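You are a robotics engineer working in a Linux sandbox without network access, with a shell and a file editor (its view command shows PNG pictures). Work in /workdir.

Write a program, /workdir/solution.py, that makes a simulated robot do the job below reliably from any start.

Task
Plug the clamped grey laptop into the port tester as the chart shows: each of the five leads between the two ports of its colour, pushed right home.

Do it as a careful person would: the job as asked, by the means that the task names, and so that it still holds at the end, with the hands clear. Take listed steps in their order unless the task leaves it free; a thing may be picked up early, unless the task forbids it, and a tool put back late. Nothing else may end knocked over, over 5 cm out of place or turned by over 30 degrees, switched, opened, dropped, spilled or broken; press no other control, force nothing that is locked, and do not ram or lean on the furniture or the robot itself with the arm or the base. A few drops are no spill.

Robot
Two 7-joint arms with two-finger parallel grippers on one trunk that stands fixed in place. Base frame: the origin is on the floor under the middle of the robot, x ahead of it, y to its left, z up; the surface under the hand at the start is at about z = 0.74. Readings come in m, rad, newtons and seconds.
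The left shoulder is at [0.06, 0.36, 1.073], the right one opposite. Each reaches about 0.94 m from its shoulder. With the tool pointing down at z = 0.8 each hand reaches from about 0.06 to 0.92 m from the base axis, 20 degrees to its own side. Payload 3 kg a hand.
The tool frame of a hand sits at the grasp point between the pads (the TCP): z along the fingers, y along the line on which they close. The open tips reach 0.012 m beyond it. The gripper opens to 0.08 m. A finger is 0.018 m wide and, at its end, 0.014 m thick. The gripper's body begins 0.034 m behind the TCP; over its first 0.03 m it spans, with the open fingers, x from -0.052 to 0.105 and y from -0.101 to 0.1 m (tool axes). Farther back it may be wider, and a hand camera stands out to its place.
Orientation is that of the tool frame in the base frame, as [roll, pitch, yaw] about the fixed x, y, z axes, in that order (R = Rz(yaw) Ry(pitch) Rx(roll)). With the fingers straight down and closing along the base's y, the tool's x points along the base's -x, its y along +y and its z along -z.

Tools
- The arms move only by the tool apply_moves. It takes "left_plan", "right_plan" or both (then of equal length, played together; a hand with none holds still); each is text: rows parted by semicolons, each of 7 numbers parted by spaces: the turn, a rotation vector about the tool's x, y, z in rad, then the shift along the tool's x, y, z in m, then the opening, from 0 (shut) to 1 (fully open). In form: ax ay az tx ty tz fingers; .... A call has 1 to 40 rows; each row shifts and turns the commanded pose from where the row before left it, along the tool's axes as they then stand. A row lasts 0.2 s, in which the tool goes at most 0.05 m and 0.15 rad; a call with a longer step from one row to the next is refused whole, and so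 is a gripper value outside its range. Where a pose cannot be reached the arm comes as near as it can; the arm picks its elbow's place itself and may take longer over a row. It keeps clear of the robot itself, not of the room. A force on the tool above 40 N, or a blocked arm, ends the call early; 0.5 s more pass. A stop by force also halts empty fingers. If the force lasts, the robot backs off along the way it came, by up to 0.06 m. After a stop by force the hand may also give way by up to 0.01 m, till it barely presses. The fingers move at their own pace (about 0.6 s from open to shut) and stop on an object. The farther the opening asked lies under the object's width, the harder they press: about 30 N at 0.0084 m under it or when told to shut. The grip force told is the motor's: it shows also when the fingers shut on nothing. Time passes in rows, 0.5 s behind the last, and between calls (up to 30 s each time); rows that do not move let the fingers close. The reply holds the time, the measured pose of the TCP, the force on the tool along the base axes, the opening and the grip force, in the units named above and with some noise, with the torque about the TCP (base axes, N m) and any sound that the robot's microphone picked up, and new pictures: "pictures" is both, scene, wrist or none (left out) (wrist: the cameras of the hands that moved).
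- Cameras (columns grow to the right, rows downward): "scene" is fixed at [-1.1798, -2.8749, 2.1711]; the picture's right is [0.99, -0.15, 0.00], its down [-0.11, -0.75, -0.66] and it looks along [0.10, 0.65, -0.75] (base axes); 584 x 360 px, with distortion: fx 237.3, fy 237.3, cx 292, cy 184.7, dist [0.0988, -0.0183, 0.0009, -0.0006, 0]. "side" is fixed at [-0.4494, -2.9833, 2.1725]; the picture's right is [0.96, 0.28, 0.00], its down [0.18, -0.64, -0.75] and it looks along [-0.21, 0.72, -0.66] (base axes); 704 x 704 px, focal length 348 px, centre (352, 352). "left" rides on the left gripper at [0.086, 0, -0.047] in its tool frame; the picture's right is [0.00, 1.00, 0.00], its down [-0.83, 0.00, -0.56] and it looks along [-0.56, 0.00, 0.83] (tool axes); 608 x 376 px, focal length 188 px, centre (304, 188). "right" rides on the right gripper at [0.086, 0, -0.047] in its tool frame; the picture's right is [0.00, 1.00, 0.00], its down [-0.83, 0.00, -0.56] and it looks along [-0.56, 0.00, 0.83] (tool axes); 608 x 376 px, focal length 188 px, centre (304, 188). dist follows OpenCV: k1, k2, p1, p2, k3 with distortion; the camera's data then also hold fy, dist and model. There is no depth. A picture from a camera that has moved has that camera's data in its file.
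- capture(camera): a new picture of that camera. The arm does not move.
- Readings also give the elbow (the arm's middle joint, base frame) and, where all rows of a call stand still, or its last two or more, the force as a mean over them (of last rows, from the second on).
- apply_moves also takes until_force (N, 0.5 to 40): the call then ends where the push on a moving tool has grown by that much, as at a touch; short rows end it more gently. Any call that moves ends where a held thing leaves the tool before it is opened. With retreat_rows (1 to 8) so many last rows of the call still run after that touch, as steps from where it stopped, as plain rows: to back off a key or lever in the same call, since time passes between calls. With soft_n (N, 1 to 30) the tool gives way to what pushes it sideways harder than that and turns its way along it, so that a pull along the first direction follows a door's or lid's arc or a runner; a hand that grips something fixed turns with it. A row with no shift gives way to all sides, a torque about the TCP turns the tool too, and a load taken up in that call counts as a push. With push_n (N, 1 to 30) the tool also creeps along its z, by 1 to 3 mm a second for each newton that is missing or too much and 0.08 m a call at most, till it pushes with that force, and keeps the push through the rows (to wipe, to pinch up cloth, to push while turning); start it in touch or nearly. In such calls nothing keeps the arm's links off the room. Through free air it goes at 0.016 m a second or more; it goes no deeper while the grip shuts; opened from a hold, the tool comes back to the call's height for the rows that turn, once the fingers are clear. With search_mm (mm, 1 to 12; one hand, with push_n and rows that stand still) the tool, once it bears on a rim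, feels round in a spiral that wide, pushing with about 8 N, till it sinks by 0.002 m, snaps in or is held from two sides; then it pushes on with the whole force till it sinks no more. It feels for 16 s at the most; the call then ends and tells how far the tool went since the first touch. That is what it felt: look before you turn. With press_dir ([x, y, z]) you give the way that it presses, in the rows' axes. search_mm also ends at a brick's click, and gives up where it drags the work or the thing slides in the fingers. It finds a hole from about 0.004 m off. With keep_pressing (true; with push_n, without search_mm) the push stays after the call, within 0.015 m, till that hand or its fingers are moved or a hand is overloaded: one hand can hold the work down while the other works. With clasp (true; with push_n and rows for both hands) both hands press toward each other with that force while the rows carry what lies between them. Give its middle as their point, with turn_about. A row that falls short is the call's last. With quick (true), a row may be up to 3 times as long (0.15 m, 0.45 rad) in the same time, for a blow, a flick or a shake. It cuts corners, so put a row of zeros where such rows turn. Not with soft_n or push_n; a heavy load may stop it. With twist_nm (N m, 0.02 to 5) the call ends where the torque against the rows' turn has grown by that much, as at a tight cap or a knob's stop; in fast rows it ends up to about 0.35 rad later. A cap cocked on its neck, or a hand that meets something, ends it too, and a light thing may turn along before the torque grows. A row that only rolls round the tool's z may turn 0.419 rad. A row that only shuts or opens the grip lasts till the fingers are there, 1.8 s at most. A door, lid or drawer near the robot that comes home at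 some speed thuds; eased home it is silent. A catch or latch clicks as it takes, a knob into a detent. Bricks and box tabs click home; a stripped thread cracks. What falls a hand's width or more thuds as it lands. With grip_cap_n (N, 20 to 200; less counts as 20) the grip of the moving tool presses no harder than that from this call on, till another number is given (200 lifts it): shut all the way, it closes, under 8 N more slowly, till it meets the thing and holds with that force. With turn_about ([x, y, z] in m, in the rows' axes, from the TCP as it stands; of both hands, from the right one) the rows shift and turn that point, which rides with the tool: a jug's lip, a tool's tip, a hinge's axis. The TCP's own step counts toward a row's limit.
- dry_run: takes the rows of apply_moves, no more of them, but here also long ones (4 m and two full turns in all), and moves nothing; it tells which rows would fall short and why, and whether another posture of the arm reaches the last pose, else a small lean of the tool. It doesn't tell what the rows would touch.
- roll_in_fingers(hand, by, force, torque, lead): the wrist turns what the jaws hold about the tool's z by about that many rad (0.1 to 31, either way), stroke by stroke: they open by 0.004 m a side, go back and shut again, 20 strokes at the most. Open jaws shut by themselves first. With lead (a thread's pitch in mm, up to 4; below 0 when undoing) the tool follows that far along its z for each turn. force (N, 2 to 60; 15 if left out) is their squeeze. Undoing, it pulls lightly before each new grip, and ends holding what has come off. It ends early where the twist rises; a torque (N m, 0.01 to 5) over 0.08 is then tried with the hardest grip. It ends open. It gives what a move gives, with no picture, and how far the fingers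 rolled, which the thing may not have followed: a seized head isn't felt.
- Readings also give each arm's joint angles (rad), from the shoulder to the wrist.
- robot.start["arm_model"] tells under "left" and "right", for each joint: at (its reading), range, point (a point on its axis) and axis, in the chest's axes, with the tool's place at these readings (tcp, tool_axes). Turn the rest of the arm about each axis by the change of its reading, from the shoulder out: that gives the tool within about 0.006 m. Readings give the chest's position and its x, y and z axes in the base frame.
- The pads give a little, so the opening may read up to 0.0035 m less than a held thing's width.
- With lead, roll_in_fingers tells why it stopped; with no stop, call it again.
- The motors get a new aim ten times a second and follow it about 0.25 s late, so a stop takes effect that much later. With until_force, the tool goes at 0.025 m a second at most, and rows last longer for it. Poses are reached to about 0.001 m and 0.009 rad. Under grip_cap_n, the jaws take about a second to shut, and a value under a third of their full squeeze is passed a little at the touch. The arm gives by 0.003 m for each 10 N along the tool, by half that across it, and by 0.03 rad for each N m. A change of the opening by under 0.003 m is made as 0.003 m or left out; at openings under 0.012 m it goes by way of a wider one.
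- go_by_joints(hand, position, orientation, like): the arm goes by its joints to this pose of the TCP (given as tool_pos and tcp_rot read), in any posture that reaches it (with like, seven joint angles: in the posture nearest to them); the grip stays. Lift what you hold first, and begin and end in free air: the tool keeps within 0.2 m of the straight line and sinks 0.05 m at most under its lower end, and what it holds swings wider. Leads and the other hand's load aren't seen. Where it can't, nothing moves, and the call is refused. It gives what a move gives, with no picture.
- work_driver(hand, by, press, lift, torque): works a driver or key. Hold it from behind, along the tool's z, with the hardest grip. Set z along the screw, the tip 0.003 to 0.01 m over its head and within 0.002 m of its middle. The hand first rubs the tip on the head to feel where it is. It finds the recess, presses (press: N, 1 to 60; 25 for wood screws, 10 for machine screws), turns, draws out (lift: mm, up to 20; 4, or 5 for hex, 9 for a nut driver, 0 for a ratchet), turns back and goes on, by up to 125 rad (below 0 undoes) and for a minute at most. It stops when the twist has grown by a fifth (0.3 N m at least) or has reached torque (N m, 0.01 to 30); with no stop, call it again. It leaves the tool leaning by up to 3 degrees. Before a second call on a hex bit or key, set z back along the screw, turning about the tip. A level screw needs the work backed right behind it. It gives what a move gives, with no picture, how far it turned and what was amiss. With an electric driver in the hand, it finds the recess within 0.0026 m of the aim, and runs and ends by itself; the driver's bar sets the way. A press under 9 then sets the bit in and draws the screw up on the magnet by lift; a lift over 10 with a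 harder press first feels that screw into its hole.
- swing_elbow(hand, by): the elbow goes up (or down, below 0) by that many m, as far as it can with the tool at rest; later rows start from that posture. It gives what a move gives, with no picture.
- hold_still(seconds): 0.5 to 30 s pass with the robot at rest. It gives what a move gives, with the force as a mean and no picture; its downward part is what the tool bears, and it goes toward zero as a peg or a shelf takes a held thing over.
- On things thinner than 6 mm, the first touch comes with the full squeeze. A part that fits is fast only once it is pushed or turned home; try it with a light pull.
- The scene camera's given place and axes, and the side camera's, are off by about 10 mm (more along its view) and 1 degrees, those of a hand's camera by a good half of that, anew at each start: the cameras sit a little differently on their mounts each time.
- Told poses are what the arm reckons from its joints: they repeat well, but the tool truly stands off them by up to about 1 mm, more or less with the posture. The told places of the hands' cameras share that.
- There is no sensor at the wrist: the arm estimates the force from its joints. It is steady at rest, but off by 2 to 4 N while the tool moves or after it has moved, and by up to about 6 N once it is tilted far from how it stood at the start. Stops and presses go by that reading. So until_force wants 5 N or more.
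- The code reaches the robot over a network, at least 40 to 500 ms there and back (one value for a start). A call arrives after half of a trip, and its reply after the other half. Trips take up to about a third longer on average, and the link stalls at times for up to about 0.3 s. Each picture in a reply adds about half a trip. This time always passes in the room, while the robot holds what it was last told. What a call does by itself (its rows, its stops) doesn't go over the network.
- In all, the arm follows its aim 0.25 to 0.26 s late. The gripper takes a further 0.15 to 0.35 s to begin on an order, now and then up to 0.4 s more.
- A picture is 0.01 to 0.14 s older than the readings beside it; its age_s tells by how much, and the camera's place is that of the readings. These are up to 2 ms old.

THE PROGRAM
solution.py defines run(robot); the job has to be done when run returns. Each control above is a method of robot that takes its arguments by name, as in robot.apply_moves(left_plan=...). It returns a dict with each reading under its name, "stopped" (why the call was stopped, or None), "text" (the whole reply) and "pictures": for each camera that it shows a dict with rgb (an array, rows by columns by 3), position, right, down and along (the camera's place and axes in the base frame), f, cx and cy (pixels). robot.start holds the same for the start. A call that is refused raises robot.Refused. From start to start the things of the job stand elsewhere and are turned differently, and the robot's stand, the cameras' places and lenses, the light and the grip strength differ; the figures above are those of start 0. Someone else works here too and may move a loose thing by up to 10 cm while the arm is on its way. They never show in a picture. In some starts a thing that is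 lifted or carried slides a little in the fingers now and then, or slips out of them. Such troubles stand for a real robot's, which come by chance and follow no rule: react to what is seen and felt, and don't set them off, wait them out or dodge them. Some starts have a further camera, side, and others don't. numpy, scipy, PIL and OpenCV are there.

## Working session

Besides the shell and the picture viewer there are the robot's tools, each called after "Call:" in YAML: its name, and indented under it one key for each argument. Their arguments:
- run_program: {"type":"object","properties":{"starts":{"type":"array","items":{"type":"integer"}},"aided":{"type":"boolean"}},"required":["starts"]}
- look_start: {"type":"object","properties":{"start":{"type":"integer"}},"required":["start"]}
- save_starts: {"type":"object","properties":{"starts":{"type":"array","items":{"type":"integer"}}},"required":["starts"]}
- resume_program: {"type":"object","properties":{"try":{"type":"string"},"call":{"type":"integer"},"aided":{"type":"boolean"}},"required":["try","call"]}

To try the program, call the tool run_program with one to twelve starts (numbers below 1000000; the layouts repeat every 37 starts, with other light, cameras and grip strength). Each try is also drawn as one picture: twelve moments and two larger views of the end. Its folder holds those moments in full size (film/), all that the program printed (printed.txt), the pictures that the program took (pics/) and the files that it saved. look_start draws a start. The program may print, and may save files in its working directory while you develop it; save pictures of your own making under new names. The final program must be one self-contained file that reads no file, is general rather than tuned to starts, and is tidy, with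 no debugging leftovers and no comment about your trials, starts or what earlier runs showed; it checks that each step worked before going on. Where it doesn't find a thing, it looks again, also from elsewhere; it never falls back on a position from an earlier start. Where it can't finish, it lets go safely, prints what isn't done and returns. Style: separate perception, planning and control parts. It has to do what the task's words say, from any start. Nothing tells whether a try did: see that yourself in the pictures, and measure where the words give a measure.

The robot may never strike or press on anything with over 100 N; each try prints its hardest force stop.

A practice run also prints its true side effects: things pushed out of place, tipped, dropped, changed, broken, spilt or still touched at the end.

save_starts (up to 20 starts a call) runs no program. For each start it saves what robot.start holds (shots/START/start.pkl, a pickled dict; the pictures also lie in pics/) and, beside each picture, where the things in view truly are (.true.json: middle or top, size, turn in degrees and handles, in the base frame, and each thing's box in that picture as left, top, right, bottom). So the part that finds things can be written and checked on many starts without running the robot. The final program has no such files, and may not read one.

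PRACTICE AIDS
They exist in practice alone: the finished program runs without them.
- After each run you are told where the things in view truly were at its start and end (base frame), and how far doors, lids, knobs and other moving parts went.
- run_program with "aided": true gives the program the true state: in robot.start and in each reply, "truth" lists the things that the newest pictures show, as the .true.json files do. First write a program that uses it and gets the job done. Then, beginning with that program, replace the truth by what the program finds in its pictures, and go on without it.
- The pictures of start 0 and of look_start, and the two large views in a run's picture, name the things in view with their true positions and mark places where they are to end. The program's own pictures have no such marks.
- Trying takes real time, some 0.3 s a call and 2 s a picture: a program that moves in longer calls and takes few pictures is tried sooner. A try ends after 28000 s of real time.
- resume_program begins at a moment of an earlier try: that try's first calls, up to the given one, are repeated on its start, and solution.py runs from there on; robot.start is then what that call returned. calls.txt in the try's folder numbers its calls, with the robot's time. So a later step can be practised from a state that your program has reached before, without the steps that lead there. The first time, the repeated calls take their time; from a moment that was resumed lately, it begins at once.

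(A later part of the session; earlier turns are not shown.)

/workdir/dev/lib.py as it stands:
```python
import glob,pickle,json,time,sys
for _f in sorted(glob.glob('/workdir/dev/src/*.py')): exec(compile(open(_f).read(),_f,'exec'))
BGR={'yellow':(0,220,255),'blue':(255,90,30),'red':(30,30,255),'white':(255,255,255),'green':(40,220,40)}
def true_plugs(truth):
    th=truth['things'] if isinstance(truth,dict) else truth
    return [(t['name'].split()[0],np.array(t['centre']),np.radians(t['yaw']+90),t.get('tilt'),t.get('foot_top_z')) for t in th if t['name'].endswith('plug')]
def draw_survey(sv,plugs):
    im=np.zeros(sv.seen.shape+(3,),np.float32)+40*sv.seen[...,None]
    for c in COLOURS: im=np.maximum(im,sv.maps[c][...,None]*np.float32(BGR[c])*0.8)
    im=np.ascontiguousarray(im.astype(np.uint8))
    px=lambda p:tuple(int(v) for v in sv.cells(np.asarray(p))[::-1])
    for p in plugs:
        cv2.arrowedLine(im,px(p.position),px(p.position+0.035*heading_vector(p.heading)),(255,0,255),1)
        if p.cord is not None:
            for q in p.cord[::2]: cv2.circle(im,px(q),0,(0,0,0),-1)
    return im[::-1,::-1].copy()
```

```bash
cd /workdir; cat dev/src/60_arm.py dev/src/65_port.py
```

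```text
# ----------------------------------------------------------------------------------------------
# Control
# ----------------------------------------------------------------------------------------------


class Arms:
    """Both arms: turns poses into rows, and keeps the newest readings and the sounds heard."""

    MAX_ROWS = 40

    def __init__(self, robot):
        self.robot = robot
        self.reading = robot.start
        self.cameras = {side: Camera() for side in SIDES}
        self.opening = {side: self.width(side) for side in SIDES}
        self.sounds = Counter()

    def position(self, side):
        return np.array(self.reading[f'{side}_tool_pos'])

    def axes(self, side):
        return Rotation.from_euler('xyz', self.reading[f'{side}_tcp_rot']).as_matrix()

    def pose(self, side):
        return Pose.from_axes(self.position(side), self.axes(side))

    def width(self, side):
        return self.reading[f'{side}_grip_width']

    def is_at(self, side, pose):
        return (np.linalg.norm(self.position(side) - pose.position) < 0.005
                and Rotation.from_matrix(self.axes(side).T @ pose.axes).magnitude() < 0.06)

    def listen(self, reply):
        for sound in ('snap', 'pop'):
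            self.sounds[sound] += str(reply.get('heard')).count(sound)
        return reply

    def heard(self, sound):
        """How often a sound has come since this was last asked."""
        return self.sounds.pop(sound, 0)

    def look(self, side):
        fingers = [self.position(side) + corners @ self.axes(side).T
                   for corners in finger_corners(self.width(side))]
        return View(self.listen(self.robot.capture(camera=side))['pictures'][side], self.cameras[side], fingers)

    def rows_through(self, side, goals, step=0.045, turn=0.13):
        """Rows that lead from the present pose through the goals."""
        rows = []
        start, position, axes = self.pose(side), self.position(side), self.axes(side)
        for goal in goals:
            shift, swing = goal.position - start.position, goal.angles - start.angles
            count = int(max(np.linalg.norm(shift) / step, np.linalg.norm(swing) / turn)) + 1
            for share in np.arange(1, count + 1) / count:
                pose = Pose(start.position + share * shift, *start.angles + share * swing)
                spin = Rotation.from_matrix(axes.T @ pose.axes).as_rotvec()
                spin *= min(1.0, 0.149 / (np.linalg.norm(spin) + 1e-9))
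                rows.append([*spin, *axes.T @ (pose.position - position), self.opening[side]])
                position, axes = pose.position, axes @ Rotation.from_rotvec(spin).as_matrix()
            start = goal
        return rows

    def rest_rows(self, side, count):
        return [[0.0] * 6 + [self.opening[side]]] * count

    def play(self, plans, **options):
        """Play rows for one or both hands. Returns whether they ran to their end."""
        length = max(map(len, plans.values()))
        plans = {side: rows + self.rest_rows(side, length - len(rows)) for side, rows in plans.items()}
        for first in range(0, length, self.MAX_ROWS):
            texts = {f'{side}_plan': '; '.join(
                ' '.join(f'{value:.6f}' for value in (*row[:6], min(1.0, row[6] / FULL_OPENING)))
                for row in rows[first:first + self.MAX_ROWS]) for side, rows in plans.items()}
            self.reading = self.listen(self.robot.apply_moves(**texts, **options))
            if self.reading['stopped']:
                return False
        return True

    def move(self, side, *goals, step=0.045, **options):
        return self.play({side: self.rows_through(side, goals, step)}, **options)

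    def move_both(self, goals):
        return self.play({side: self.rows_through(side, goals[side]) + self.rest_rows(side, 1) for side in goals})

    def shift(self, side, offset, **options):
        return self.move(side, self.pose(side).shifted(offset), **options)

    def screw(self, side, angle=0.0, advance=0.0):
        """Turn about the fingers' direction and go along it."""
        count = int(max(abs(angle) / 0.25, abs(advance) / 0.01)) + 1
        return self.play({side: [[0.0, 0.0, angle / count, 0.0, 0.0, advance / count, self.opening[side]]] * count})

    def press(self, side, direction, force, goals=(), **options):
        """Keep pushing along a direction, at rest or on the way through some goals."""
        rows = self.rows_through(side, goals, 0.001) or self.rest_rows(side, 3)
        return self.play({side: rows}, push_n=force, press_dir=(self.axes(side).T @ direction).tolist(), **options)

    def route(self, side, goal, height):
        """Poses that lead to a goal by way of at least this height."""
        here = self.pose(side)
        ends = [pose.at_height(height) for pose in (here, goal) if pose.position[2] < height - 0.005]
        return [*ends, goal]

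    def restore_posture(self, side, goal):
        """Go to a goal by the joints, if the arm fell short of it or its elbow or wrist has wandered."""
        joints = self.reading[f'{side}_joint angles']
        if self.is_at(side, goal) and abs(joints[0] - joints[2]) < 0.5 and abs(joints[4]) < 0.6:
            return
        try:
            self.reading = self.listen(self.robot.go_by_joints(
                hand=side, position=goal.position.tolist(), like=list(self.robot.start[f'{side}_joint angles']),
                orientation=Rotation.from_matrix(goal.axes).as_euler('xyz').tolist()))
            note('restored', side, np.array(self.reading[f'{side}_joint angles']), self.is_at(side, goal), self.reading['stopped'])
        except self.robot.Refused as refusal:
            print(f'The {side} arm keeps its posture:', refusal)

    def set_opening(self, side, opening):
        self.opening[side] = opening
        return self.play({side: self.rest_rows(side, 2)})

    def loosen(self, side):
        return self.set_opening(side, min(FULL_OPENING, self.width(side) + 0.008))


class PortWork:
    """What one hand does with a plug at its port."""

    SEARCH_FORCE = 26
    FIRM_FORCE = 32
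    SLEEVE_GAP = 0.008

    def __init__(self, arms, grasp, device, colour):
        self.arms, self.grasp, self.device, self.colour = arms, grasp, device, colour
        self.side, self.kind = grasp.side, KINDS[colour]
        self.ahead = device.axes[:, 0]
        arms.heard('snap')

    def pose(self, gap):
        return port_pose(self.grasp, self.device, self.colour, gap)

    @property
    def home_gap(self):
        return self.kind.front - self.kind.tip

    def snapped(self, stage):
        note(stage, (self.arms.position(self.side) - self.pose(self.home_gap).position) @ self.device.axes * 1000, self)
        return self.arms.heard('snap') > 0

    def feel_in(self):
        """Feel for the port with the plug's nose, and push on."""
        self.arms.move(self.side, self.pose(0.012), step=0.01)
        self.arms.move(self.side, self.pose(0.005), step=0.004)
        self.arms.press(self.side, self.ahead, self.SEARCH_FORCE, search_mm=5)
        return self.snapped('search')

    def nose_is_in(self):
        return (self.arms.position(self.side) - self.pose(0.0).position) @ self.ahead > 0.0035

    def regrip(self):
        """Take the plug anew where it rests in the port. Returns whether it is there."""
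        arms, side = self.arms, self.side
        self.grasp = squared_grasp(self.grasp, self.colour)
        arms.set_opening(side, self.kind.width + 0.007)
        arms.move(side, self.pose(self.home_gap + 0.004).shifted(-UP * SAG), step=0.006)
        arms.set_opening(side, 0.0)
        return arms.width(side) > 0.7 * self.kind.height

    def push_firmly(self):
        self.arms.shift(self.side, self.ahead * 0.018, step=0.002, until_force=self.FIRM_FORCE)
        return self.snapped('firm')

    def push_from_behind(self):
        """Push on the plug's shoulders with the fingers astride its sleeve, and rock it up and down."""
        arms, side, kind = self.arms, self.side, self.kind
        arms.set_opening(side, kind.width + 0.007)
        behind = self.pose(kind.grip_place - kind.rear + FINGER_WIDTH / 2).shifted(-UP * SAG)
        arms.move(side, behind, step=0.008)
        arms.set_opening(side, self.SLEEVE_GAP)
        arms.shift(side, self.ahead * 0.026, step=0.002, until_force=self.FIRM_FORCE)
        if self.snapped('behind'):
            return True
        for rise in (0.002, -0.004, 0.006, -0.008):
            arms.press(side, self.ahead, 30, [arms.pose(side).shifted(UP * rise)])
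            if self.snapped('rock'):
                return True
        return False

    def withdraw(self):
        self.arms.move(self.side, self.pose(0.03), step=0.005)
        self.arms.heard('pop')

    def push_home(self):
        """Returns whether the plug has snapped in. If not, it is drawn back from the port."""
        if self.feel_in():
            return True
        if self.nose_is_in() and self.regrip():
            if self.snapped('regrip') or self.push_firmly() or self.push_from_behind():
                return True
            self.regrip()
        self.withdraw()
        return False


class NoseTurn:
    """The free hand takes a held plug by its nose and turns it until it sits flat and straight.

    The left hand stays nearly upright, which keeps its elbow off the wall.
    """

    OPENING = 0.032

    def __init__(self, arms, grasp, colour, spot):
        self.arms, self.grasp, self.colour, self.spot = arms, grasp, colour, spot
        self.side, self.helper, self.kind = grasp.side, OTHER[grasp.side], KINDS[colour]
        self.yaw, self.lean = (-np.pi / 2, 0.2) if self.side == 'left' else (np.pi / 2, 1.25)
        self.axis = frame(self.yaw, self.lean)[:, 0]
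        self.quarter = np.pi / 2 if self.helper == 'right' else -np.pi / 2

    def holder_pose(self):
        return Pose(self.spot - frame(self.yaw, self.lean) @ self.grasp.to_plug, self.yaw,
                    self.lean + self.grasp.pose.tilt)

    def helper_pose(self, gap):
        """With its tips this far before the plug's body."""
        return Pose(self.spot + self.axis * (self.kind.front + gap + FINGER_TIP), -self.yaw, np.pi / 2 - self.lean)

    def take_nose(self):
        """Shut the helper on the nose, close to the body. The spot follows the plug."""
        arms, helper = self.arms, self.helper
        for _ in range(5):
            arms.move(helper, self.helper_pose(0.0), step=0.006, until_force=10)
            arms.set_opening(helper, 0.0)
            note('nose', arms.width(helper), arms.width(self.side), self)
            if arms.width(helper) < 0.0015:
                break
            if arms.width(helper) < arms.width(self.side) - 0.0025:
                return True
            arms.set_opening(helper, self.OPENING)
            self.spot = self.spot + self.axis * 0.0025
        return False

    def turn_once(self):
        """Returns whether the plug is now held across its width."""
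        arms, side, helper = self.arms, self.side, self.helper
        arms.set_opening(side, self.OPENING)
        turned = arms.screw(helper, angle=self.quarter)
        was_on_side = arms.width(helper) < np.mean(self.kind.hole) - 0.0016
        self.grasp = squared_grasp(self.grasp, self.colour)
        arms.move(side, self.holder_pose().shifted(self.axis * -0.001), step=0.005)
        arms.set_opening(side, 0.0)
        note('turned', arms.width(helper), arms.width(side), self)
        arms.set_opening(helper, self.OPENING)
        arms.screw(helper, advance=-0.03)
        rolled = Rotation.from_matrix(arms.axes(helper).T @ self.helper_pose(0.0).axes).as_rotvec()
        arms.screw(helper, angle=rolled[2])
        return turned and (was_on_side or self.kind.round_nose)

    def holding(self):
        return self.arms.width(self.side) > 0.7 * self.kind.height

    def run(self, helper_rest):
        """Returns whether it worked. The hands swing round while upright, so that no wrist flips over."""
        arms, side, helper = self.arms, self.side, self.helper
        upright = Pose(self.spot - UP * 0.03, self.yaw)
        waiting = Pose(self.spot + heading_vector(self.yaw) * 0.2 + UP * 0.08, -self.yaw)
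        arms.move(side, *arms.route(side, upright, upright.position[2]), self.holder_pose(), step=0.025)
        done = False
        if self.holding() and arms.is_at(side, self.holder_pose()):
            way = [waiting, self.helper_pose(0.12)] if helper == 'right' else [self.helper_pose(0.12)]
            arms.opening[helper] = self.OPENING
            arms.move(helper, *way, self.helper_pose(0.025))
            for _ in range(3):
                if done or not self.holding() or not self.take_nose():
                    break
                done = self.turn_once()
            arms.set_opening(helper, self.OPENING)
            arms.move(helper, *way[::-1], helper_rest)
        arms.move(side, upright, step=0.025)
        return done and self.holding()
```

```bash
cd /workdir; cat dev/src/70_job.py; cat dev/debug.py dev/build.sh
```

```text
def note(*words):
    pass


class Job:
    """The whole job, step by step."""

    MAX_STEPS = 60
    CARRY_HEIGHT = 0.09
    TRAVEL_HEIGHT = 0.115
    SURVEY_POSES = (Pose(np.array([-0.13, 0.16, 0.16]), 0.0, -0.3), Pose(np.array([-0.17, 0.125, 0.115]), 0.0, 0.1),
                    Pose(np.array([-0.04, 0.125, 0.16]), 0.0, -0.3), Pose(np.array([-0.15, 0.28, 0.16]), 0.0, -0.3))
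    RESTING_POSES = {'left': Pose(np.array([0.6, 0.27, 1.25])), 'right': Pose(np.array([0.6, -0.33, 1.25]))}

    def __init__(self, robot):
        self.arms = Arms(robot)
        self.devices = []
        self.history = []
        self.phantoms = []

    @property
    def middle(self):
        """The point on the table halfway between the two rows of ports."""
        return np.mean([device.centre for device in self.devices], axis=0) - UP * PORT_HEIGHT

    def missing(self):
        return [(colour, device) for colour in COLOURS for device in self.devices if colour not in device.seated]

    def travel(self, goals):
        """Take the hands to their goals, high above everything."""
        height = self.middle[2] + self.TRAVEL_HEIGHT
        return self.arms.move_both({side: self.arms.route(side, goal, height) for side, goal in goals.items()})

    def hover(self, side, pose, opening):
        """Bring one empty hand to a pose and the other out of its way."""
        self.arms.opening[side] = opening
        self.travel({side: pose, OTHER[side]: self.RESTING_POSES[OTHER[side]]})
        return self.arms.is_at(side, pose)

    def let_go(self, side):
        """Open a little and rise."""
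        arms = self.arms
        if arms.opening[side] < arms.width(side) + 0.002:
            arms.loosen(side)
        here = arms.pose(side)
        arms.move(side, here.at_height(max(here.position[2], self.middle[2] + self.TRAVEL_HEIGHT)), step=0.02)

    def find_devices(self):
        arms = self.arms
        for x, z in ((0.42, 0.98), (0.50, 0.95), (0.36, 0.95)):
            arms.move_both({'left': [Pose(np.array([x, 0.22, z]), 0.0, 0.3)],
                            'right': [Pose(np.array([x, -0.16, z]), 0.0, 0.3)]})
            found = []
            for side in SIDES:
                view = arms.look(side)
                arms.cameras[side].table_rgb = measure_table_colour(view)
                found.append(find_port_rows(view))
            if all(len(rows) == 2 for rows in found):
                self.devices = [found[0][0], found[1][1]]
                if self.calibrate_cameras():
                    return True
        return False

    def calibrate_cameras(self):
        arms, views, agreeing = self.arms, {side: [] for side in SIDES}, {}
        poses = [Pose(np.array([-0.10, 0.0, 0.09]), 0.0, 0.4), Pose(np.array([-0.07, -0.04, 0.07]), 0.5, 0.35),
                 Pose(np.array([-0.06, 0.0, 0.06]), 0.0, 0.0), Pose(np.array([-0.07, 0.04, 0.07]), -0.5, 0.35),
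                 Pose(np.array([-0.06, 0.0, 0.05]), 0.0, 0.45)]
        for pose in poses:
            arms.move_both({side: [pose.shifted(device.centre + (0, outward, 0))]
                            for side, device, outward in zip(SIDES, self.devices, (0.015, -0.015))})
            for side, device in zip(SIDES, self.devices):
                views[side].append(arms.look(side))
                if pose is poses[0] and calibrate(arms.cameras[side], device, views[side], (0.03, 0.004)) < 2:
                    return False
        for side, device in zip(SIDES, self.devices):
            agreeing[side] = calibrate(arms.cameras[side], device, views[side], (0.015, 0.004, 0.002))
            note('calibrated', side, agreeing[side], device.centre, device.yaw, arms.cameras[side].mount)
        return min(agreeing.values()) >= 10

    def look_over_table(self, pose):
        """A view with the left hand at this pose from the middle, and one from its mirror image."""
        self.arms.opening = dict.fromkeys(SIDES, 0.03)
        goals = {side: replace(pose, position=self.middle + pose.position * (1, mirror, 1))
                 for side, mirror in zip(SIDES, (1, -1))}
        self.travel(goals)
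        if pose is self.SURVEY_POSES[0]:
            for side in SIDES:
                self.arms.restore_posture(side, goals[side])
        return [self.arms.look(side) for side in SIDES]

    def next_step(self):
        """Look at the table, from more places if need be, and decide what to do."""
        wanted, views = Counter(colour for colour, _ in self.missing()), []
        for pose in self.SURVEY_POSES:
            views += self.look_over_table(pose)
            survey = Survey(views, self.devices)
            leads = {colour: survey.find_plugs(colour, count, self.phantoms) for colour, count in wanted.items()}
            step = choose_step([plugs for plugs in leads.values() if plugs], survey, self.devices, self.history)
            note('step', survey, list(leads.values()), step)
            if step and step.cost < FAIR_COST:
                return step
        hidden = [plugs for colour in wanted if (plugs := survey.find_hidden_plugs(colour))]
        steps = [step, choose_step(hidden, survey, self.devices, self.history)]
        note('step', survey, hidden, steps[1])
        return min(filter(None, steps), key=lambda step: step.cost, default=None)

    def aim(self, step):
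        """Look at the plug from close by. Returns the grasp's final pose, or None if the plug isn't there."""
        plug = step.plug
        seen = Survey([self.arms.look(step.grasp.side)], self.devices).fit_plug(plug, (-15, 0, 15), 0.012)
        if seen.quality < PLUG_QUALITY:
            note('close up', seen.quality)
            self.phantoms.append(plug)
            return None
        position, disagreement = triangulate(plug, seen)
        note('close up', seen.quality, (position - plug.position) * 1000, disagreement * 1000, wrap(seen.heading - plug.heading))
        return step.grasp.pose.shifted(position - plug.position) if disagreement < 0.006 else None

    def come_down(self, side, pose):
        """Lower the open fingers until they are at the table. Returns whether they got there."""
        arms = self.arms
        arms.move(side, pose.shifted(UP * 0.02), step=0.02)
        for aside in (0.0, 0.002, -0.002):
            goal = pose.shifted(pose.axes[:, 1] * aside + UP * 0.0012)
            if aside:
                arms.move(side, arms.pose(side).shifted(UP * 0.004), goal.shifted(UP * 0.018), step=0.01)
            arms.move(side, goal, step=0.003, until_force=7)
            note('down', (arms.position(side) - pose.position) * 1000, arms.reading['stopped'], arms.reading[f'{side}_ft_force'][2])
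            if arms.position(side)[2] - pose.position[2] < 0.0058:
                return True
        return False

    def pick(self, step):
        """Take hold of the plug or its cord. Returns whether the hand holds that and nothing else."""
        arms, grasp, kind = self.arms, step.grasp, KINDS[step.plug.colour]
        side = grasp.side
        if not self.hover(side, grasp.pose.shifted(UP * 0.06), grasp.opening):
            note('hover not reached', arms.reading['stopped'])
            return False
        pose = grasp.pose if step.action == 'drag' else self.aim(step)
        if pose is None or not self.come_down(side, pose):
            return False
        arms.set_opening(side, 0.0)
        note('grip', arms.width(side), (arms.position(side) - pose.position) * 1000, step)
        if step.action == 'drag':
            return 0.001 < arms.width(side) < 0.0065
        grasp.width = min(kind.width, kind.height, key=lambda size: abs(size - GRIP_GIVE - arms.width(side)))
        raised = pose.position[2] - grasp.pose.position[2]
        middle = self.middle[2] + raised + (kind.width + kind.height - grasp.width) / 2
        grasp.to_plug[2] = middle - arms.position(side)[2]
        return -0.002 < arms.width(side) - grasp.width < 0.0015

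    def lift_path(self, step, height):
        """Poses that raise what is held, after drawing the plug out from under a device's edge."""
        plug, here = step.plug, self.arms.pose(step.grasp.side)
        if step.action == 'drag':
            back = here.position[0] - (self.middle[0] - 0.115)
        else:
            back = 0.004 - clearance(plug.position + heading_vector(plug.heading)[None] * plug.shape.tip, self.devices)
        low = here.shifted(UP * (height if step.action == 'drag' else 0.012))
        away = low.shifted((-max(back, 0.0), 0, 0))
        return [low, away, away.at_height(here.position[2] + height)]

    def lay_down(self, side, pose, height):
        """Carry what is held to a pose, this high above it, and lower it until it touches."""
        arms = self.arms
        if arms.move(side, pose.shifted(UP * height), pose.shifted(UP * 0.014), step=0.02):
            arms.move(side, pose.shifted(UP * -0.002), step=0.003, until_force=6)
        note('laid', arms.width(side), arms.reading['stopped'])
        return arms.width(side) > 0.001

    def park(self, step):
        side, height = step.grasp.side, 0.022 if step.action == 'drag' else 0.04
        return (self.arms.move(side, *self.lift_path(step, height), step=0.02)
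                and self.lay_down(side, step.parking, height))

    def square_up(self, grasp, colour):
        """Have the other hand set the plug right. Returns the new grasp, or None."""
        turn = NoseTurn(self.arms, grasp, colour, self.middle + (-0.19, 0.0, 0.17))
        return turn.grasp if turn.run(self.RESTING_POSES[turn.helper]) else None

    def insert(self, step):
        """Carry the held plug to its port and seat it, or else lay it down again."""
        arms, grasp, device, colour = self.arms, step.grasp, step.device, step.plug.colour
        side, kind = grasp.side, KINDS[colour]
        height = self.middle[2] + self.CARRY_HEIGHT

        def holding():
            return arms.width(side) > 0.7 * kind.height

        arms.move(side, *self.lift_path(step, height - arms.position(side)[2]), step=0.025)
        for attempt in range(3):
            if holding() and (attempt or (grasp.width < kind.width and not kind.round_nose)):
                grasp = self.square_up(grasp, colour)
            if grasp is None or not holding():
                break
            work = PortWork(arms, grasp, device, colour)
            arms.move(side, *arms.route(side, work.pose(0.03), height), step=0.025)
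            note('carried', arms.width(side), arms.reading['stopped'], work)
            if not holding() or not arms.is_at(side, work.pose(0.03)):
                break
            if work.push_home():
                device.seated.add(colour)
                return True
            grasp = work.grasp
        if holding():
            arms.move(side, arms.pose(side).at_height(max(height, arms.position(side)[2])), step=0.025)
            self.lay_down(side, step.parking or step.grasp.pose, self.CARRY_HEIGHT)
        return False

    def check_ports(self):
        """Look at the ports from above and strike off those that have lost their plug. Returns how many."""
        self.arms.opening = dict.fromkeys(SIDES, FULL_OPENING)
        self.travel({side: Pose(device.centre + (-0.02, 0.0, 0.10)) for side, device in zip(SIDES, self.devices)})
        lost = 0
        for side, device in zip(SIDES, self.devices):
            view = self.arms.look(side)
            for colour in sorted(device.seated):
                if not shows_plug_in(view, device, colour) and self.try_seat(device, colour) is None:
                    device.seated.discard(colour)
                    lost += 1
        return lost

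    def try_seat(self, device, colour):
        """Push on a plug that should be seated. Returns whether it snapped, or None if it is gone."""
        side = serving_side(device, colour)
        grasp = squared_grasp(Grasp(side, Pose(np.zeros(3)), 0.0, 0.0, np.zeros(3), False, 0.0), colour)
        work = PortWork(self.arms, grasp, device, colour)
        above = work.pose(work.home_gap + 0.004)
        self.hover(side, above.shifted(UP * 0.03), KINDS[colour].width + 0.008)
        self.arms.move(side, above, step=0.004, until_force=10)
        snapped = work.push_firmly() if work.regrip() else None
        self.let_go(side)
        return snapped

    def mend(self, pulled, last_colour):
        """Find out which plugs have been pulled, and push home those that still hang in their ports."""
        pulled -= self.check_ports()
        seated = [(colour, device) for device in self.devices for colour in sorted(device.seated)]
        for colour, device in sorted(seated, key=lambda pair: pair[0] != last_colour):
            if pulled <= 0:
                break
            snapped = self.try_seat(device, colour)
            pulled -= snapped is not False
            if snapped is None:
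                device.seated.discard(colour)

    def work(self):
        for _ in range(self.MAX_STEPS):
            if not self.missing() and not self.check_ports():
                return
            step = self.next_step()
            if step is None:
                return
            done = self.pick(step) and (self.insert(step) if step.action == 'insert' else self.park(step))
            self.let_go(step.grasp.side)
            note('done', done, dict(+self.arms.sounds))
            if not (done and step.action == 'insert'):
                self.history.append((step, not done))
            if pulled := self.arms.heard('pop'):
                self.mend(pulled, step.plug.colour)

    def stand_clear(self):
        for side in SIDES:
            self.let_go(side)
        self.travel(self.RESTING_POSES)


def run(robot):
    job = Job(robot)
    if not job.find_devices():
        print('Not done: the ports were not found, so nothing was plugged in.')
        return
    try:
        job.work()
    except robot.Refused as refusal:
        print('A move was refused:', refusal)
    job.stand_clear()
    for colour, device in job.missing():
        print(f"Not done: the {colour} lead is not in the {'laptop' if device is job.devices[0] else 'tester'}.")


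import pickle, time, traceback
_LOG = open('log.txt', 'w'); _TXT = open('texts.txt', 'w'); _REC = []; _STATE = {}
_BGR = {'yellow': (0, 220, 255), 'blue': (255, 90, 30), 'red': (30, 30, 255), 'white': (255, 255, 255), 'green': (40, 220, 40)}
def _fmt(w):
    if isinstance(w, np.ndarray): return '[' + ' '.join('%.4g' % round(float(v), 4 if _STATE.get('fine') else 1) for v in w.ravel()) + ']'
    if isinstance(w, float): return '%.4g' % w
    return str(w)[:70].replace('stopped in row','stop').replace(' hand): the force on the tool','')
def _draw(sv, leads, step):
    im = np.zeros(sv.seen.shape + (3,), np.float32) + 40 * sv.seen[..., None]
    for c in COLOURS: im = np.maximum(im, sv.maps[c][..., None] * np.float32(_BGR[c]) * 0.85)
    im = np.ascontiguousarray(im.astype(np.uint8))
    px = lambda p: tuple(int(v) for v in sv.cells(np.asarray(p))[::-1])
    for p in sum(leads, []):
        cv2.arrowedLine(im, px(p.position), px(p.position + 0.035 * heading_vector(p.heading)), (255, 0, 255), 1)
    if step:
        g = step.grasp
        for pose, col in ((g.pose, (255, 255, 0)), (step.parking, (0, 140, 255))):
            if pose is None: continue
            for f in finger_corners(g.opening):
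                pts = pose.position + f[f[:, 2] > 0] @ pose.axes.T
                cv2.polylines(im, [cv2.convexHull(np.int32([px(q) for q in pts]))], True, col, 1)
            pts = pose.position + box_corners((-.022, -.103, -.034), (.022, .103, -.034)) @ pose.axes.T
            cv2.polylines(im, [cv2.convexHull(np.int32([px(q) for q in pts]))], True, col, 1)
    return im[::-1, ::-1].copy()
def _true(side, colour, ref):
    job = _STATE['job']; arms = job.arms
    if not arms.robot.start.get('truth'): return ''
    arms.look(side); tr = _REC[-1]['truth']; th = tr['things'] if isinstance(tr, dict) else tr
    th = [t for t in th if t['name'].endswith('plug') and t['name'].startswith(colour)]
    if not th: return '{unseen}'
    t = min(th, key=lambda t: np.linalg.norm(np.array(t['centre']) - arms.position(side))); c = np.array(t['centre'])
    off = (c - arms.position(side)) @ frame(arms.pose(side).yaw) * 1000
    out = '{v%d hand %.0f %.0f p%d' % (len(_REC) - 1, off[0], off[2], t['tilt'] - 90)
    if ref is not None:
        out += ' port %.1f %.1f %.1f' % tuple((c - ref) * 1000)
    return out + ' ext%.0f}' % ((np.ptp(t['foot_top_z']) - KINDS[colour].height) * 1000)
def note(*words):
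    job = _STATE['job']; t = job.arms.reading['t']
    last = words[-1]
    if isinstance(last, PortWork):
        text = job.arms.reading['text']; extra = []
        if words[0] == 'search':
            _TXT.write(text + '\n\n'); _TXT.flush()
        if job.arms.sounds['snap']: extra = ['SNAP']
        words = [*words[:-1], *extra, _true(last.side, last.colour, last.device.port(last.colour) - last.ahead * last.kind.front)]
    elif isinstance(last, NoseTurn): words = [*words[:-1], _true(last.side, last.colour, None), 'j7', job.arms.reading[last.helper + '_joint angles'][6]]
    elif words[0] == 'grip': words = [*words[:-1], _true(last.grasp.side, last.plug.colour, None)]
    if words[0] == 'done':
        words = [*words, 'elbow', _STATE.pop('elbow', 0)]
    _STATE['fine'] = words[0] in ('step', 'calibrated')
    if words[0] == 'step':
        _, sv, leads, step = words; n = _STATE['n'] = _STATE.get('n', 0) + 1
        im = _draw(sv, leads, step)
        words = ['STEP', n, 'pic', len(_REC), ' '.join('%s%.2f' % (p.colour[0] if p.shape == KINDS[p.colour] else p.colour[0].upper(), p.quality) for p in sum(leads, []))]
        if step:
            g = step.grasp; p = step.plug
            words += ['\n    ', step.action, p.colour, 'LT'[step.device is job.devices[1]], g.side, 'at', (p.position - job.middle)[:2].round(3), 'head', round(np.degrees(p.heading)),
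                      'yaw', round(np.degrees(g.pose.yaw)), 'tilt', g.pose.tilt, 'open', round(g.opening, 3), 'cost', round(g.cost, 2), round(step.cost, 2)]
            cv2.putText(im, '%d %s %s %s' % (n, step.action, p.colour, g.side), (5, 20), 0, 0.7, (255, 255, 255), 2)
        cv2.imwrite('map%02d.png' % n, im)
    print('%6.1f' % t, *map(_fmt, words), file=_LOG, flush=True)
_look = Arms.look
def _look2(self, side):
    real = self.robot
    class Spy:
        def capture(_, **k):
            r = real.capture(**k); _STATE['last'] = r; return r
    self.robot = Spy()
    try: v = _look(self, side)
    finally: self.robot = real
    r = _STATE['last']; job = _STATE['job']
    pic = dict(r['pictures'][side]); name = 'v%03d.png' % len(_REC)
    cv2.imwrite(name, np.asarray(pic.pop('rgb'))[..., ::-1])
    _REC.append(dict(side=side, pic=pic, file=name, truth=r.get('truth'), pos=self.position(side), axes=self.axes(side), width=self.width(side),
                     caller=traceback.extract_stack()[-2].name, t=self.reading['t'], step=_STATE.get('n', 0), seated=[set(d.seated) for d in job.devices]))
    return v
Arms.look = _look2
_play = Arms.play
def _play2(self, plans, **options):
    ok = _play(self, plans, **options); r = self.reading
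    _STATE['elbow'] = max(_STATE.get('elbow', 0), r['left_elbow'][1])
    if r['stopped'] and not ('until_force' in options and 'changed by as much' in r['stopped']) and 'search_mm' not in options:
        print('%6.1f' % r['t'], 'STOP', traceback.extract_stack()[-3].name, str(r['stopped'])[:160], file=_LOG, flush=True)
    if r.get('heard') and 'snap' not in str(r['heard']): print('%6.1f' % r['t'], 'HEARD', r['heard'], file=_LOG, flush=True)
    return ok
Arms.play = _play2
_init = Job.__init__
def _init2(self, robot):
    _init(self, robot); _STATE['job'] = self
Job.__init__ = _init2
_run = run
def run(robot):
    try: _run(robot)
    except Exception:
        traceback.print_exc(file=_LOG); print(traceback.format_exc()[-600:])
    finally:
        job = _STATE['job']; _LOG.flush()
        pickle.dump(dict(views=_REC, devices=[(d.centre, d.yaw, d.colours) for d in job.devices],
                         cameras={s: (c.mount, c.table_rgb) for s, c in job.arms.cameras.items()}), open('rec.pkl', 'wb'))
#!/bin/bash
# usage: build.sh [extra files...]
cd /workdir; cat dev/src/*.py "$@" > solution.py; python3 -c "import ast;ast.parse(open('solution.py').read())"
```

```bash
cd /workdir; cat dev/src/30_table.py
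```

```text
@dataclass
class Plug:
    """A plug as it is seen, with the points of its cord from the sleeve on.

    It is taken to lie on the table. For each metre that it lies higher, it is truly farther by sight.
    """
    colour: str
    shape: Kind
    position: np.ndarray
    heading: float
    quality: float
    cord: np.ndarray = None
    sight: np.ndarray = None
    hidden: bool = False


def plug_silhouette(colour, kind, slant, along, across, blur):
    """How a plug covers the level plane through its axis, for rays that rise along slant."""
    half, sleeve_end = kind.width / 2, kind.rear - SLEEVE_LENGTH
    nose = ([(kind.front, kind.hole[0] / 2), (kind.tip, kind.hole[0] / 2)], kind.hole[1] / 2,
            0.4 if colour == 'white' else 0.0)
    parts = [([(sleeve_end - 0.02, CORD_RADIUS), (sleeve_end, CORD_RADIUS)], 0.001, 1.0),
             ([(sleeve_end, 0.0025), (kind.rear, 0.0035)], 0.0015, 1.0),
             ([(kind.rear, 0.6 * half), (kind.rear + 0.005, half), (kind.front, half)], 0.42 * kind.height, 1.0)]
    parts.insert(len(parts) if slant[0] > 0 else 0, nose)
    zoom = 3
    step = (along[1] - along[0]) / zoom
    canvas = np.zeros((len(along) * zoom, len(across) * zoom), np.float32)
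    for outline, half_height, value in parts:
        corners = np.array([np.array([x, side * y]) + level * slant for x, y in outline
                            for side in (-1, 1) for level in (-half_height, half_height)])
        cells = (corners - (along[0], across[0])) / step + (zoom - 1) / 2
        cv2.fillConvexPoly(canvas, cv2.convexHull(np.int32(np.round(cells[:, ::-1]))), value)
    canvas = cv2.resize(canvas, (len(across), len(along)), interpolation=cv2.INTER_AREA)
    return cv2.GaussianBlur(canvas, (0, 0), blur / (step * zoom))


class Survey:
    """What a set of views shows of the leads."""

    STEP = 0.001

    def __init__(self, views, devices):
        self.views = views
        solids = [solid for device in devices for solid in device.solids()]
        self.clear = [view.unobstructed(solids) for view in views]
        self.evidence = {colour: [self.colour_evidence(view, clear, colour)
                                  for view, clear in zip(views, self.clear)] for colour in COLOURS}
        self.face = np.mean([device.centre[0] for device in devices])
        self.level = np.mean([device.centre[2] for device in devices]) - PORT_HEIGHT
        sides = [device.centre[1] for device in devices]
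        self.corner = np.array([self.face - TABLE_DEPTH, min(sides) - TABLE_MARGIN])
        self.grid = level_grid(np.arange(self.corner[0], self.face + 0.06, self.STEP),
                               np.arange(self.corner[1], max(sides) + TABLE_MARGIN, self.STEP),
                               self.level + 0.004)
        weights = [self.weight(index, self.grid) for index in range(len(views))]
        self.seen = sum(weights) > 0
        self.maps = {colour: sum(weight * view.sample(view.cover(colour), self.grid)
                                 for view, weight in zip(views, weights)) / (sum(weights) + 1e-9)
                     for colour in COLOURS}

    @staticmethod
    def colour_evidence(view, clear, colour):
        """The cover by a colour, with a middling value where something else may hide it."""
        others = np.max([view.cover(other) for other in COLOURS if other != colour], axis=0)
        return clear * np.maximum(view.cover(colour), 0.3 * others)

    def weight(self, index, points):
        """How well one of the views shows each of a two-dimensional array of points."""
        view = self.views[index]
        return np.float32(view.sample(self.clear[index], points) * (0.001 / view.pixel_size(points)) ** 6)

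    def cells(self, points):
        """Row and column of the maps under each point."""
        cells = np.round((points[..., :2] - self.corner) / self.STEP).astype(int)
        return tuple(np.moveaxis(np.clip(cells, 0, np.array(self.seen.shape) - 1), -1, 0))

    def match_plug(self, guess, turns, leeway):
        """The plug that fits the views best, within leeway of a guess and turned by one of the turns."""
        colour, kind, position, step = guess.colour, guess.shape, guess.position, self.STEP
        reach = round(leeway / step)
        along = np.arange(kind.rear - SLEEVE_LENGTH - 0.008, kind.tip + 0.008, step)
        half = round((kind.width / 2 + 0.009) / step)
        across = np.arange(-half, half + 1) * step
        patch = level_grid(along[0] + np.arange(-reach, len(along) + reach) * step,
                           np.arange(-half - reach, half + reach + 1) * step, 0.0)
        around = position + level_grid([-0.015, 0, 0.015], [-0.015, 0, 0.015], 0.0)
        weights = np.array([self.weight(index, around).min() for index in range(len(self.views))])
        best = replace(guess, quality=-np.inf)
        if not weights.any():
            return best
        weights = np.where(weights > 0.1 * weights.max(), weights, 0)
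        weights /= weights.sum()
        rays = np.array([view.pose()[0] - position for view in self.views])
        rays /= rays[:, 2:]
        for heading in guess.heading + np.radians(turns):
            axes, misfit = frame(heading), 0
            for view, image, weight, ray in zip(self.views, self.evidence[colour], weights, rays @ axes):
                if weight:
                    template = plug_silhouette(colour, kind, ray[:2], along, across,
                                               0.8 * view.pixel_size(position))
                    errors = cv2.matchTemplate(view.sample(image, position + patch @ axes.T),
                                               template, cv2.TM_SQDIFF)
                    misfit = misfit + weight * errors / np.sum(template ** 2)
            row, column = np.unravel_index(misfit.argmin(), misfit.shape)
            if 1 - misfit[row, column] > best.quality:
                shift = axes @ (np.array([row - reach, column - reach, 0]) * step)
                best = replace(guess, position=position + shift, heading=wrap(heading), sight=weights @ rays,
                               quality=1 - float(misfit[row, column]))
        return best

    def fit_plug(self, guess, turns, leeway):
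        return self.match_plug(self.match_plug(guess, turns, leeway), range(-9, 10, 3), 0.003)

    def fit_plug_at(self, colour, place):
        """The best fit near a place, lying flat or else on its side."""
        kind, fits = KINDS[colour], []
        for shape in (kind, kind.on_side) if kind.width > 1.5 * kind.height else (kind,):
            guess = Plug(colour, shape, np.r_[place[:2], self.level + shape.height / 2], 0.0, 0.0)
            fits.append(self.fit_plug(guess, range(0, 360, 15), 0.009))
            if fits[-1].quality > CERTAIN_QUALITY:
                break
        return max(fits, key=lambda plug: plug.quality)

    def find_plugs(self, colour, count, phantoms):
        """Up to so many plugs of a colour that lie on the table, each with its cord."""
        thickness = cv2.GaussianBlur(self.maps[colour], (0, 0), 0.004 / self.STEP)
        plugs = []
        for _ in range(count + 6):
            _, peak, _, (column, row) = cv2.minMaxLoc(thickness)
            if peak < 0.3 or sum(plug.quality > CERTAIN_QUALITY for plug in plugs) == count:
                break
            cv2.circle(thickness, (column, row), round(0.016 / self.STEP), 0, -1)
            found = self.fit_plug_at(colour, self.grid[row, column])
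            found.quality -= 0.1 * sum(overlap(found, phantom) for phantom in phantoms if phantom.colour == colour)
            if found.quality > max([PLUG_QUALITY] + [plug.quality for plug in plugs if overlap(found, plug)]):
                plugs = [plug for plug in plugs if not overlap(found, plug)] + [found]
        plugs = sorted(plugs, key=lambda plug: -plug.quality)[:count]
        for plug in plugs:
            sleeve = plug.position + heading_vector(plug.heading) * (plug.shape.rear - SLEEVE_LENGTH)
            plug.cord = self.trace_cord(colour, sleeve, plug.heading + np.pi)
        return plugs

    def trace_cord(self, colour, start, direction, length=0.26):
        """Follow a cord from a point for as long as it can be seen."""
        ridge = cv2.GaussianBlur(self.maps[colour], (0, 0), 1.5)
        points = [start]
        turns = np.radians(np.arange(-40, 41, 4))
        ahead = np.arange(0.003, 0.015, 0.001)
        while len(points) * CORD_STEP < length:
            rays = np.array([heading_vector(direction + turn) for turn in turns])
            scores = ridge[self.cells(points[-1] + rays[:, None] * ahead[:, None])].mean(1) - 0.15 * turns ** 2
            if scores.max() < 0.2:
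                break
            direction += turns[scores.argmax()]
            points.append(points[-1] + heading_vector(direction) * CORD_STEP)
        return np.array(points)

    def find_hidden_plugs(self, colour):
        """Guesses at plugs that can't be seen: one at each place where a cord goes out of sight."""
        ridge = cv2.GaussianBlur(self.maps[colour], (0, 0), 1.5)
        directions = np.radians(np.arange(0, 180, 10))
        lines = np.array([np.outer(np.arange(-0.01, 0.0101, 0.002), heading_vector(way)) for way in directions])
        plugs = []
        for _ in range(4):
            _, peak, _, (column, row) = cv2.minMaxLoc(ridge)
            if peak < 0.4:
                break
            seed = self.grid[row, column]
            direction = directions[ridge[self.cells(seed + lines)].mean(1).argmax()]
            forth, back = (self.trace_cord(colour, seed, direction + turn, CORD_LENGTH) for turn in (0, np.pi))
            piece = np.r_[back[::-1], forth]
            self.erase(ridge, piece, 0.025)
            for cord in (piece, piece[::-1]) if len(piece) > 9 else ():
                heading = np.arctan2(*(cord[0] - cord[3])[1::-1])
                position = cord[0] + heading_vector(heading) * (SLEEVE_LENGTH - KINDS[colour].rear)
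                plugs.append(Plug(colour, KINDS[colour], position, heading, 0.0, cord, hidden=True))
        return plugs

    def erase(self, image, line, width):
        cv2.polylines(image, [np.int32(np.c_[self.cells(np.array(line))[::-1]])], False, 0, round(width / self.STEP))

    def clutter(self, plug):
        """A map of all leads, without the given plug and the traced part of its cord."""
        kind = plug.shape
        maps = {colour: cover.copy() for colour, cover in self.maps.items()}
        rear, front, tip = plug.position + np.outer([kind.rear + 0.004, kind.front, kind.tip],
                                                    heading_vector(plug.heading))
        self.erase(maps[plug.colour], [rear, front], kind.width + 0.012)
        self.erase(maps[plug.colour], [rear, *plug.cord], 0.011)
        self.erase(maps['white'], [front, tip], kind.hole[0] + 0.008)
        return np.max(list(maps.values()), axis=0)


def overlap(plug, other):
    """Whether two sightings are of the same plug."""
    along, across, _ = abs((plug.position - other.position) @ frame(other.heading))
    return along < 0.022 and across < 0.7 * max(plug.shape.width, other.shape.width)


def triangulate(far, near):
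    """Where a plug is that was seen from afar and from near by, and how far the sightings disagree."""
    parallax, apart = far.sight - near.sight, near.position - far.position
    rise = np.clip(parallax @ apart / (parallax @ parallax + 0.05), 0.0, 0.02)
    rise = rise if rise > 0.003 else 0.0
    return near.position + rise * near.sight, np.linalg.norm(apart - rise * parallax)
```

```bash
cd /workdir; cat dev/src/20_view.py; cat dev/t_plan.py; ls runs/019_start26 | head -8; ls runs/019_start26/film
```

```text
# ----------------------------------------------------------------------------------------------
# Perception
# ----------------------------------------------------------------------------------------------

TABLE_TINT = np.float32([0.513, 0.427, 0.333])
CONTRAST = {'yellow': np.float32([1, 1, -1]), 'blue': np.float32([-1, 0, 2]), 'red': np.float32([2, -1, 0]),
            'white': np.float32([1, 1, 1]), 'green': np.float32([-1, 2, 0])}


class Camera:
    """What is learnt about a hand camera: its offset on the mount, and how it renders the table."""

    def __init__(self):
        self.mount = np.zeros(6)
        self.table_rgb = np.array([100.0, 82.0, 60.0], np.float32)


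class View:
    """One picture and the geometry that goes with it."""

    def __init__(self, picture, camera, fingers=()):
        self.rgb = np.asarray(picture['rgb'])
        self.camera = camera
        self.fingers = list(fingers)
        self.told_origin = np.asarray(picture['position'], float)
        self.told_axes = np.stack([picture[name] for name in ('right', 'down', 'along')], 1)
        self.focal = picture['f']
        self.centre = np.array([picture['cx'], picture['cy']]) - 0.5
        self.cover_maps = None

    def pose(self, mount=None):
        mount = self.camera.mount if mount is None else mount
        return (self.told_origin + self.told_axes @ mount[:3],
                self.told_axes @ Rotation.from_rotvec(mount[3:]).as_matrix())

    def project(self, points, mount=None):
        origin, axes = self.pose(mount)
        local = (points - origin) @ axes
        return local[..., :2] / np.maximum(local[..., 2:], 1e-4) * self.focal + self.centre

    def shows(self, points, border=0):
        pixels = self.project(points)
        limit = np.array(self.rgb.shape[1::-1]) - 1 - border
        return np.all((pixels >= border) & (pixels <= limit), axis=-1)

    def sample(self, image, points):
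        """Values of an image of this view at a two-dimensional array of points in space."""
        pixels = np.clip(self.project(points), -9, 9999).astype(np.float32)
        return cv2.remap(image, pixels[..., 0], pixels[..., 1], cv2.INTER_LINEAR)

    def pixel_size(self, points):
        """The length that one pixel spans at these points."""
        return np.linalg.norm(points - self.pose()[0], axis=-1) / self.focal

    def unobstructed(self, solids=()):
        """1 at the pixels that show neither the fingers nor one of the solids (sets of corners)."""
        mask = np.ones(self.rgb.shape[:2], np.float32)
        for corners in [*self.fingers, *solids]:
            outline = cv2.convexHull(np.clip(self.project(corners), -9999, 9999).astype(np.int32))
            cv2.fillConvexPoly(mask, outline, 0)
        return cv2.erode(mask, np.ones((3, 3)))

    def balanced(self):
        """The picture scaled so that white plastic in full light reads 1 in each channel."""
        image = cv2.GaussianBlur(self.rgb.astype(np.float32), (0, 0), 0.6) / self.camera.table_rgb
        level = image.mean(-1)
        like_table = (np.ptp(image, axis=-1) < 0.1 * level) & (level > 0.5) & (level < 1.5)
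        exposure = np.median(level[like_table]) if like_table.mean() > 0.03 else 1.0
        return image * TABLE_TINT / exposure

    def cover(self, colour):
        """For each pixel, how much of it is covered by that colour (0 to 1)."""
        if self.cover_maps is None:
            self.cover_maps = colour_cover(self.balanced())
        return self.cover_maps[colour]


def ramp(value, low, high):
    return np.clip((value - low) / (high - low), 0, 1).astype(np.float32)


def colour_cover(image):
    red, green, blue = np.moveaxis(image, -1, 0)

    def excess(more, less):
        return (more - less) / (more + less + 0.05)

    return {
        'yellow': ramp(excess(green, blue), 0.15, 0.5) * ramp(excess(red, green), -0.08, 0.0),
        'blue': ramp(excess(blue, red), -0.05, 0.38) * ramp(excess(blue, green), 0.0, 0.1)
        * ramp(blue - red, 0.02, 0.08),
        'red': ramp(excess(red, green), 0.12, 0.42),
        'white': ramp(image.min(-1), 0.40, 0.78),
        'green': ramp(excess(green, red), -0.04, 0.28) * ramp(excess(green, blue), 0.10, 0.17),
    }


def level_grid(xs, ys, z):
    x, y = np.meshgrid(xs, ys, indexing='ij')
    return np.stack([x, y, np.full_like(x, z)], -1)


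def measure_table_colour(view):
    """Median colour of the bare table ahead of the robot."""
    points = level_grid(np.arange(0.44, 0.56, 0.005), np.arange(-0.2, 0.3, 0.005), NOMINAL_TABLE_Z)
    return np.median(view.sample(view.rgb, points)[view.shows(points)], axis=0).astype(np.float32)


@dataclass
class Device:
    """A box with a row of five ports in its face. The colours run from right to left."""
    centre: np.ndarray
    yaw: float
    colours: tuple
    seated: set = field(default_factory=set)

    @property
    def axes(self):
        return frame(self.yaw)

    def offset(self, colour):
        return PORT_PITCH * (self.colours.index(colour) - 2)

    def port(self, colour):
        return self.centre + self.axes[:, 1] * self.offset(colour)

    def face_points(self, middle, half_width, half_height, step):
        across, up = np.meshgrid(np.arange(-half_width, half_width + step / 2, step),
                                 np.arange(-half_height, half_height + step / 2, step))
        return middle + across[..., None] * self.axes[:, 1] + up[..., None] * UP

    def boxes(self):
        """The body and each seated plug as (low corner, high corner) in the device's own axes."""
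        boxes = [((0, -DEVICE_HALF_WIDTH, -PORT_HEIGHT), (DEVICE_DEPTH, DEVICE_HALF_WIDTH, DEVICE_TOP))]
        for colour in self.seated:
            kind, middle = KINDS[colour], self.offset(colour)
            boxes.append(((kind.rear - kind.front - SLEEVE_LENGTH, middle - kind.width / 2, -kind.height / 2),
                          (0, middle + kind.width / 2, kind.height / 2)))
        return boxes

    def solids(self):
        return [self.centre + box_corners(*box) @ self.axes.T for box in self.boxes()]


def find_port_rows(view):
    """Rough places of the rows of five differently coloured plates in a distant view."""
    step = 0.003
    pitch, wing = round(PORT_PITCH / step), round(0.011 / step)
    points = level_grid(np.arange(0.48, 0.88, step), np.arange(-0.55, 0.6, step),
                        NOMINAL_TABLE_Z + PORT_HEIGHT)
    slots = []
    for colour in COLOURS:
        cover = view.sample(view.cover(colour), points)

        def beside(cells):
            return np.roll(cover, cells, 1), np.roll(cover, -cells, 1)

        plate = np.minimum(*beside(wing - 1)) - np.maximum(*beside(pitch))
        slots.append([np.roll(plate, (2 - slot) * pitch, 1) for slot in range(5)])
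    slots = np.array(slots)
    score = cv2.GaussianBlur((slots.max(0).mean(0) + slots.max(1).mean(0)) / 2, (0, 0), 1.0)
    rows = []
    for _ in range(2):
        i, j = np.unravel_index(score.argmax(), score.shape)
        if score[i, j] < 0.25:
            break
        order = linear_sum_assignment(-slots[:, :, i, j].T)[1]
        rows.append(Device(points[i, j].copy(), 0.0, tuple(COLOURS[k] for k in order)))
        score[:, max(0, j - 5 * pitch):j + 5 * pitch] = 0
    return sorted(rows, key=lambda row: -row.centre[1])


def plate_template(colour, half_width, half_height, step):
    across, up = np.meshgrid(np.arange(-half_width, half_width + step / 2, step),
                             np.arange(-half_height, half_height + step / 2, step))
    kind = KINDS[colour]
    radial = np.hypot if kind.round_nose else np.maximum
    hole = radial(abs(across) / kind.hole[0], abs(up) / kind.hole[1]) < 0.5
    plate = (abs(across) < PLATE_SIZE[0] / 2) & (abs(up) < PLATE_SIZE[1] / 2)
    return cv2.GaussianBlur((plate & ~hole).astype(np.float32), (0, 0), 0.0007 / step)


def best_shift(view, device, colours, leeway, fine):
    """How far these ports together are seen off their places on the face, and how well they match."""
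    step, half = (0.0002, (0.013, 0.008)) if fine else (0.0005, (0.020, 0.013))
    total = 0
    for colour in colours:
        image = view.rgb.astype(np.float32) @ CONTRAST[colour] if fine else view.cover(colour)
        points = device.face_points(device.port(colour), half[0] + leeway, half[1] + leeway, step)
        total = total + cv2.matchTemplate(view.sample(image, points), plate_template(colour, *half, step),
                                          cv2.TM_CCOEFF_NORMED)
    _, quality, _, (column, row) = cv2.minMaxLoc(total / len(colours))
    return (column * step - leeway) * device.axes[:, 1] + (row * step - leeway) * UP, quality


def sight_ports(view, device, leeway):
    """The pixels at which the middles of the ports are seen, as pairs (colour, pixel)."""
    colours = [colour for colour in device.colours if view.shows(device.port(colour), 12)]
    fine = leeway < 0.005
    groups = [[colour] for colour in colours] if fine else [colours] * (len(colours) > 2)
    sightings = []
    for group in groups:
        shift, quality = best_shift(view, device, group, leeway, fine)
        if quality > (0.8 if fine else 0.4):
            sightings += [(colour, view.project(device.port(colour) + shift)) for colour in group]
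    return sightings


def shows_plug_in(view, device, colour):
    """Whether a view from above shows a plug's body before this port."""
    top = device.port(colour) + UP * KINDS[colour].height / 2
    points = top + level_grid(np.arange(-0.022, -0.011, 0.002), (-0.002, 0.0, 0.002), 0.0) @ device.axes.T
    note('port', colour, float(view.sample(view.cover(colour), points).mean()))
    return view.sample(view.cover(colour), points).mean() > 0.4


def calibrate(camera, device, views, leeways):
    """Fit the camera's mount and the device's place to the ports in the views.

    Returns the number of sightings that agree with the result.
    """
    agreeing = 0
    for leeway in leeways:
        sightings = [(view, *sighting) for view in views for sighting in sight_ports(view, device, leeway)]
        if len(sightings) < 3:
            return 0

        def misfit(values):
            trial = Device(values[6:9], values[9], device.colours)
            errors = [view.project(trial.port(colour), values[:6]) - pixel
                      for view, colour, pixel in sightings]
            priors = [values[:3] / 0.006, values[3:6] / 0.012,
                      [(values[8] - NOMINAL_TABLE_Z - PORT_HEIGHT) / 0.002, values[9] / 0.1]]
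            return np.concatenate(errors + [0.3 * np.concatenate(priors)])

        fit = least_squares(misfit, np.r_[camera.mount, device.centre, device.yaw],
                            loss='soft_l1', f_scale=0.5, x_scale=0.01)
        camera.mount, device.centre, device.yaw = fit.x[:6], fit.x[6:9], fit.x[9]
        errors = np.linalg.norm(fit.fun[:2 * len(sightings)].reshape(-1, 2), axis=1)
        agreeing = int((errors < 0.8).sum())
    return agreeing


exec(open('/workdir/dev/lib.py').read())
def load(d):
    r=pickle.load(open(d+'/rec.pkl','rb')); cams={}
    for s,(m,t) in r['cameras'].items(): c=Camera(); c.mount=m; c.table_rgb=t; cams[s]=c
    def view(i):
        v=r['views'][i]; pic=dict(v['pic']); pic['rgb']=cv2.imread(d+'/'+v['file'])[...,::-1]
        return View(pic,cams[v['side']],[v['pos']+c@v['axes'].T for c in finger_corners(v['width'])])
    def devs(i): return [Device(c,y,k,set(s)) for (c,y,k),s in zip(r['devices'],r['views'][i]['seated'])]
    return r,view,devs
if __name__=='__main__':
  for d in sys.argv[1:]:
    r,view,devs=load(d)
    I=[i for i,v in enumerate(r['views']) if v['caller'] in('survey','<listcomp>','look_over_table') and v['side']=='left']
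    for i in I[:18:2]:
        D=devs(i); t0=time.time(); sv=Survey([view(i),view(i+1)],D)
        want=Counter(c for c in COLOURS for x in D if c not in x.seated)
        leads=[p for c,n in want.items() if (p:=sv.find_plugs(c,n,[]))]; t1=time.time()
        st=choose_step(leads,sv,D,[]); t2=time.time()
        hid=[p for c in want if (p:=sv.find_hidden_plugs(c))]; sh=choose_step(hid,sv,D,[])
        print(i,sum(want.values()),' '.join('%s%.2f' % (p.colour[0] if p.shape == KINDS[p.colour] else p.colour[0].upper(), p.quality) for p in sum(leads,[])),'%.1f %.1f %.1fs'%(t1-t0,t2-t1,time.time()-t2),st and (st.action,st.plug.colour,st.grasp.side,round(st.cost,1)),sh and (sh.plug.colour,round(sh.cost,1)))
calls.txt
film
film.png
log.txt
map01.png
map02.png
map03.png
map04.png
00_0s.png
01_46s.png
02_97s.png
03_235s.png
04_369s.png
05_571s.png
06_784s.png
07_967s.png
08_1193s.png
09_1633s.png
10_2017s.png
11_2359s.png
```

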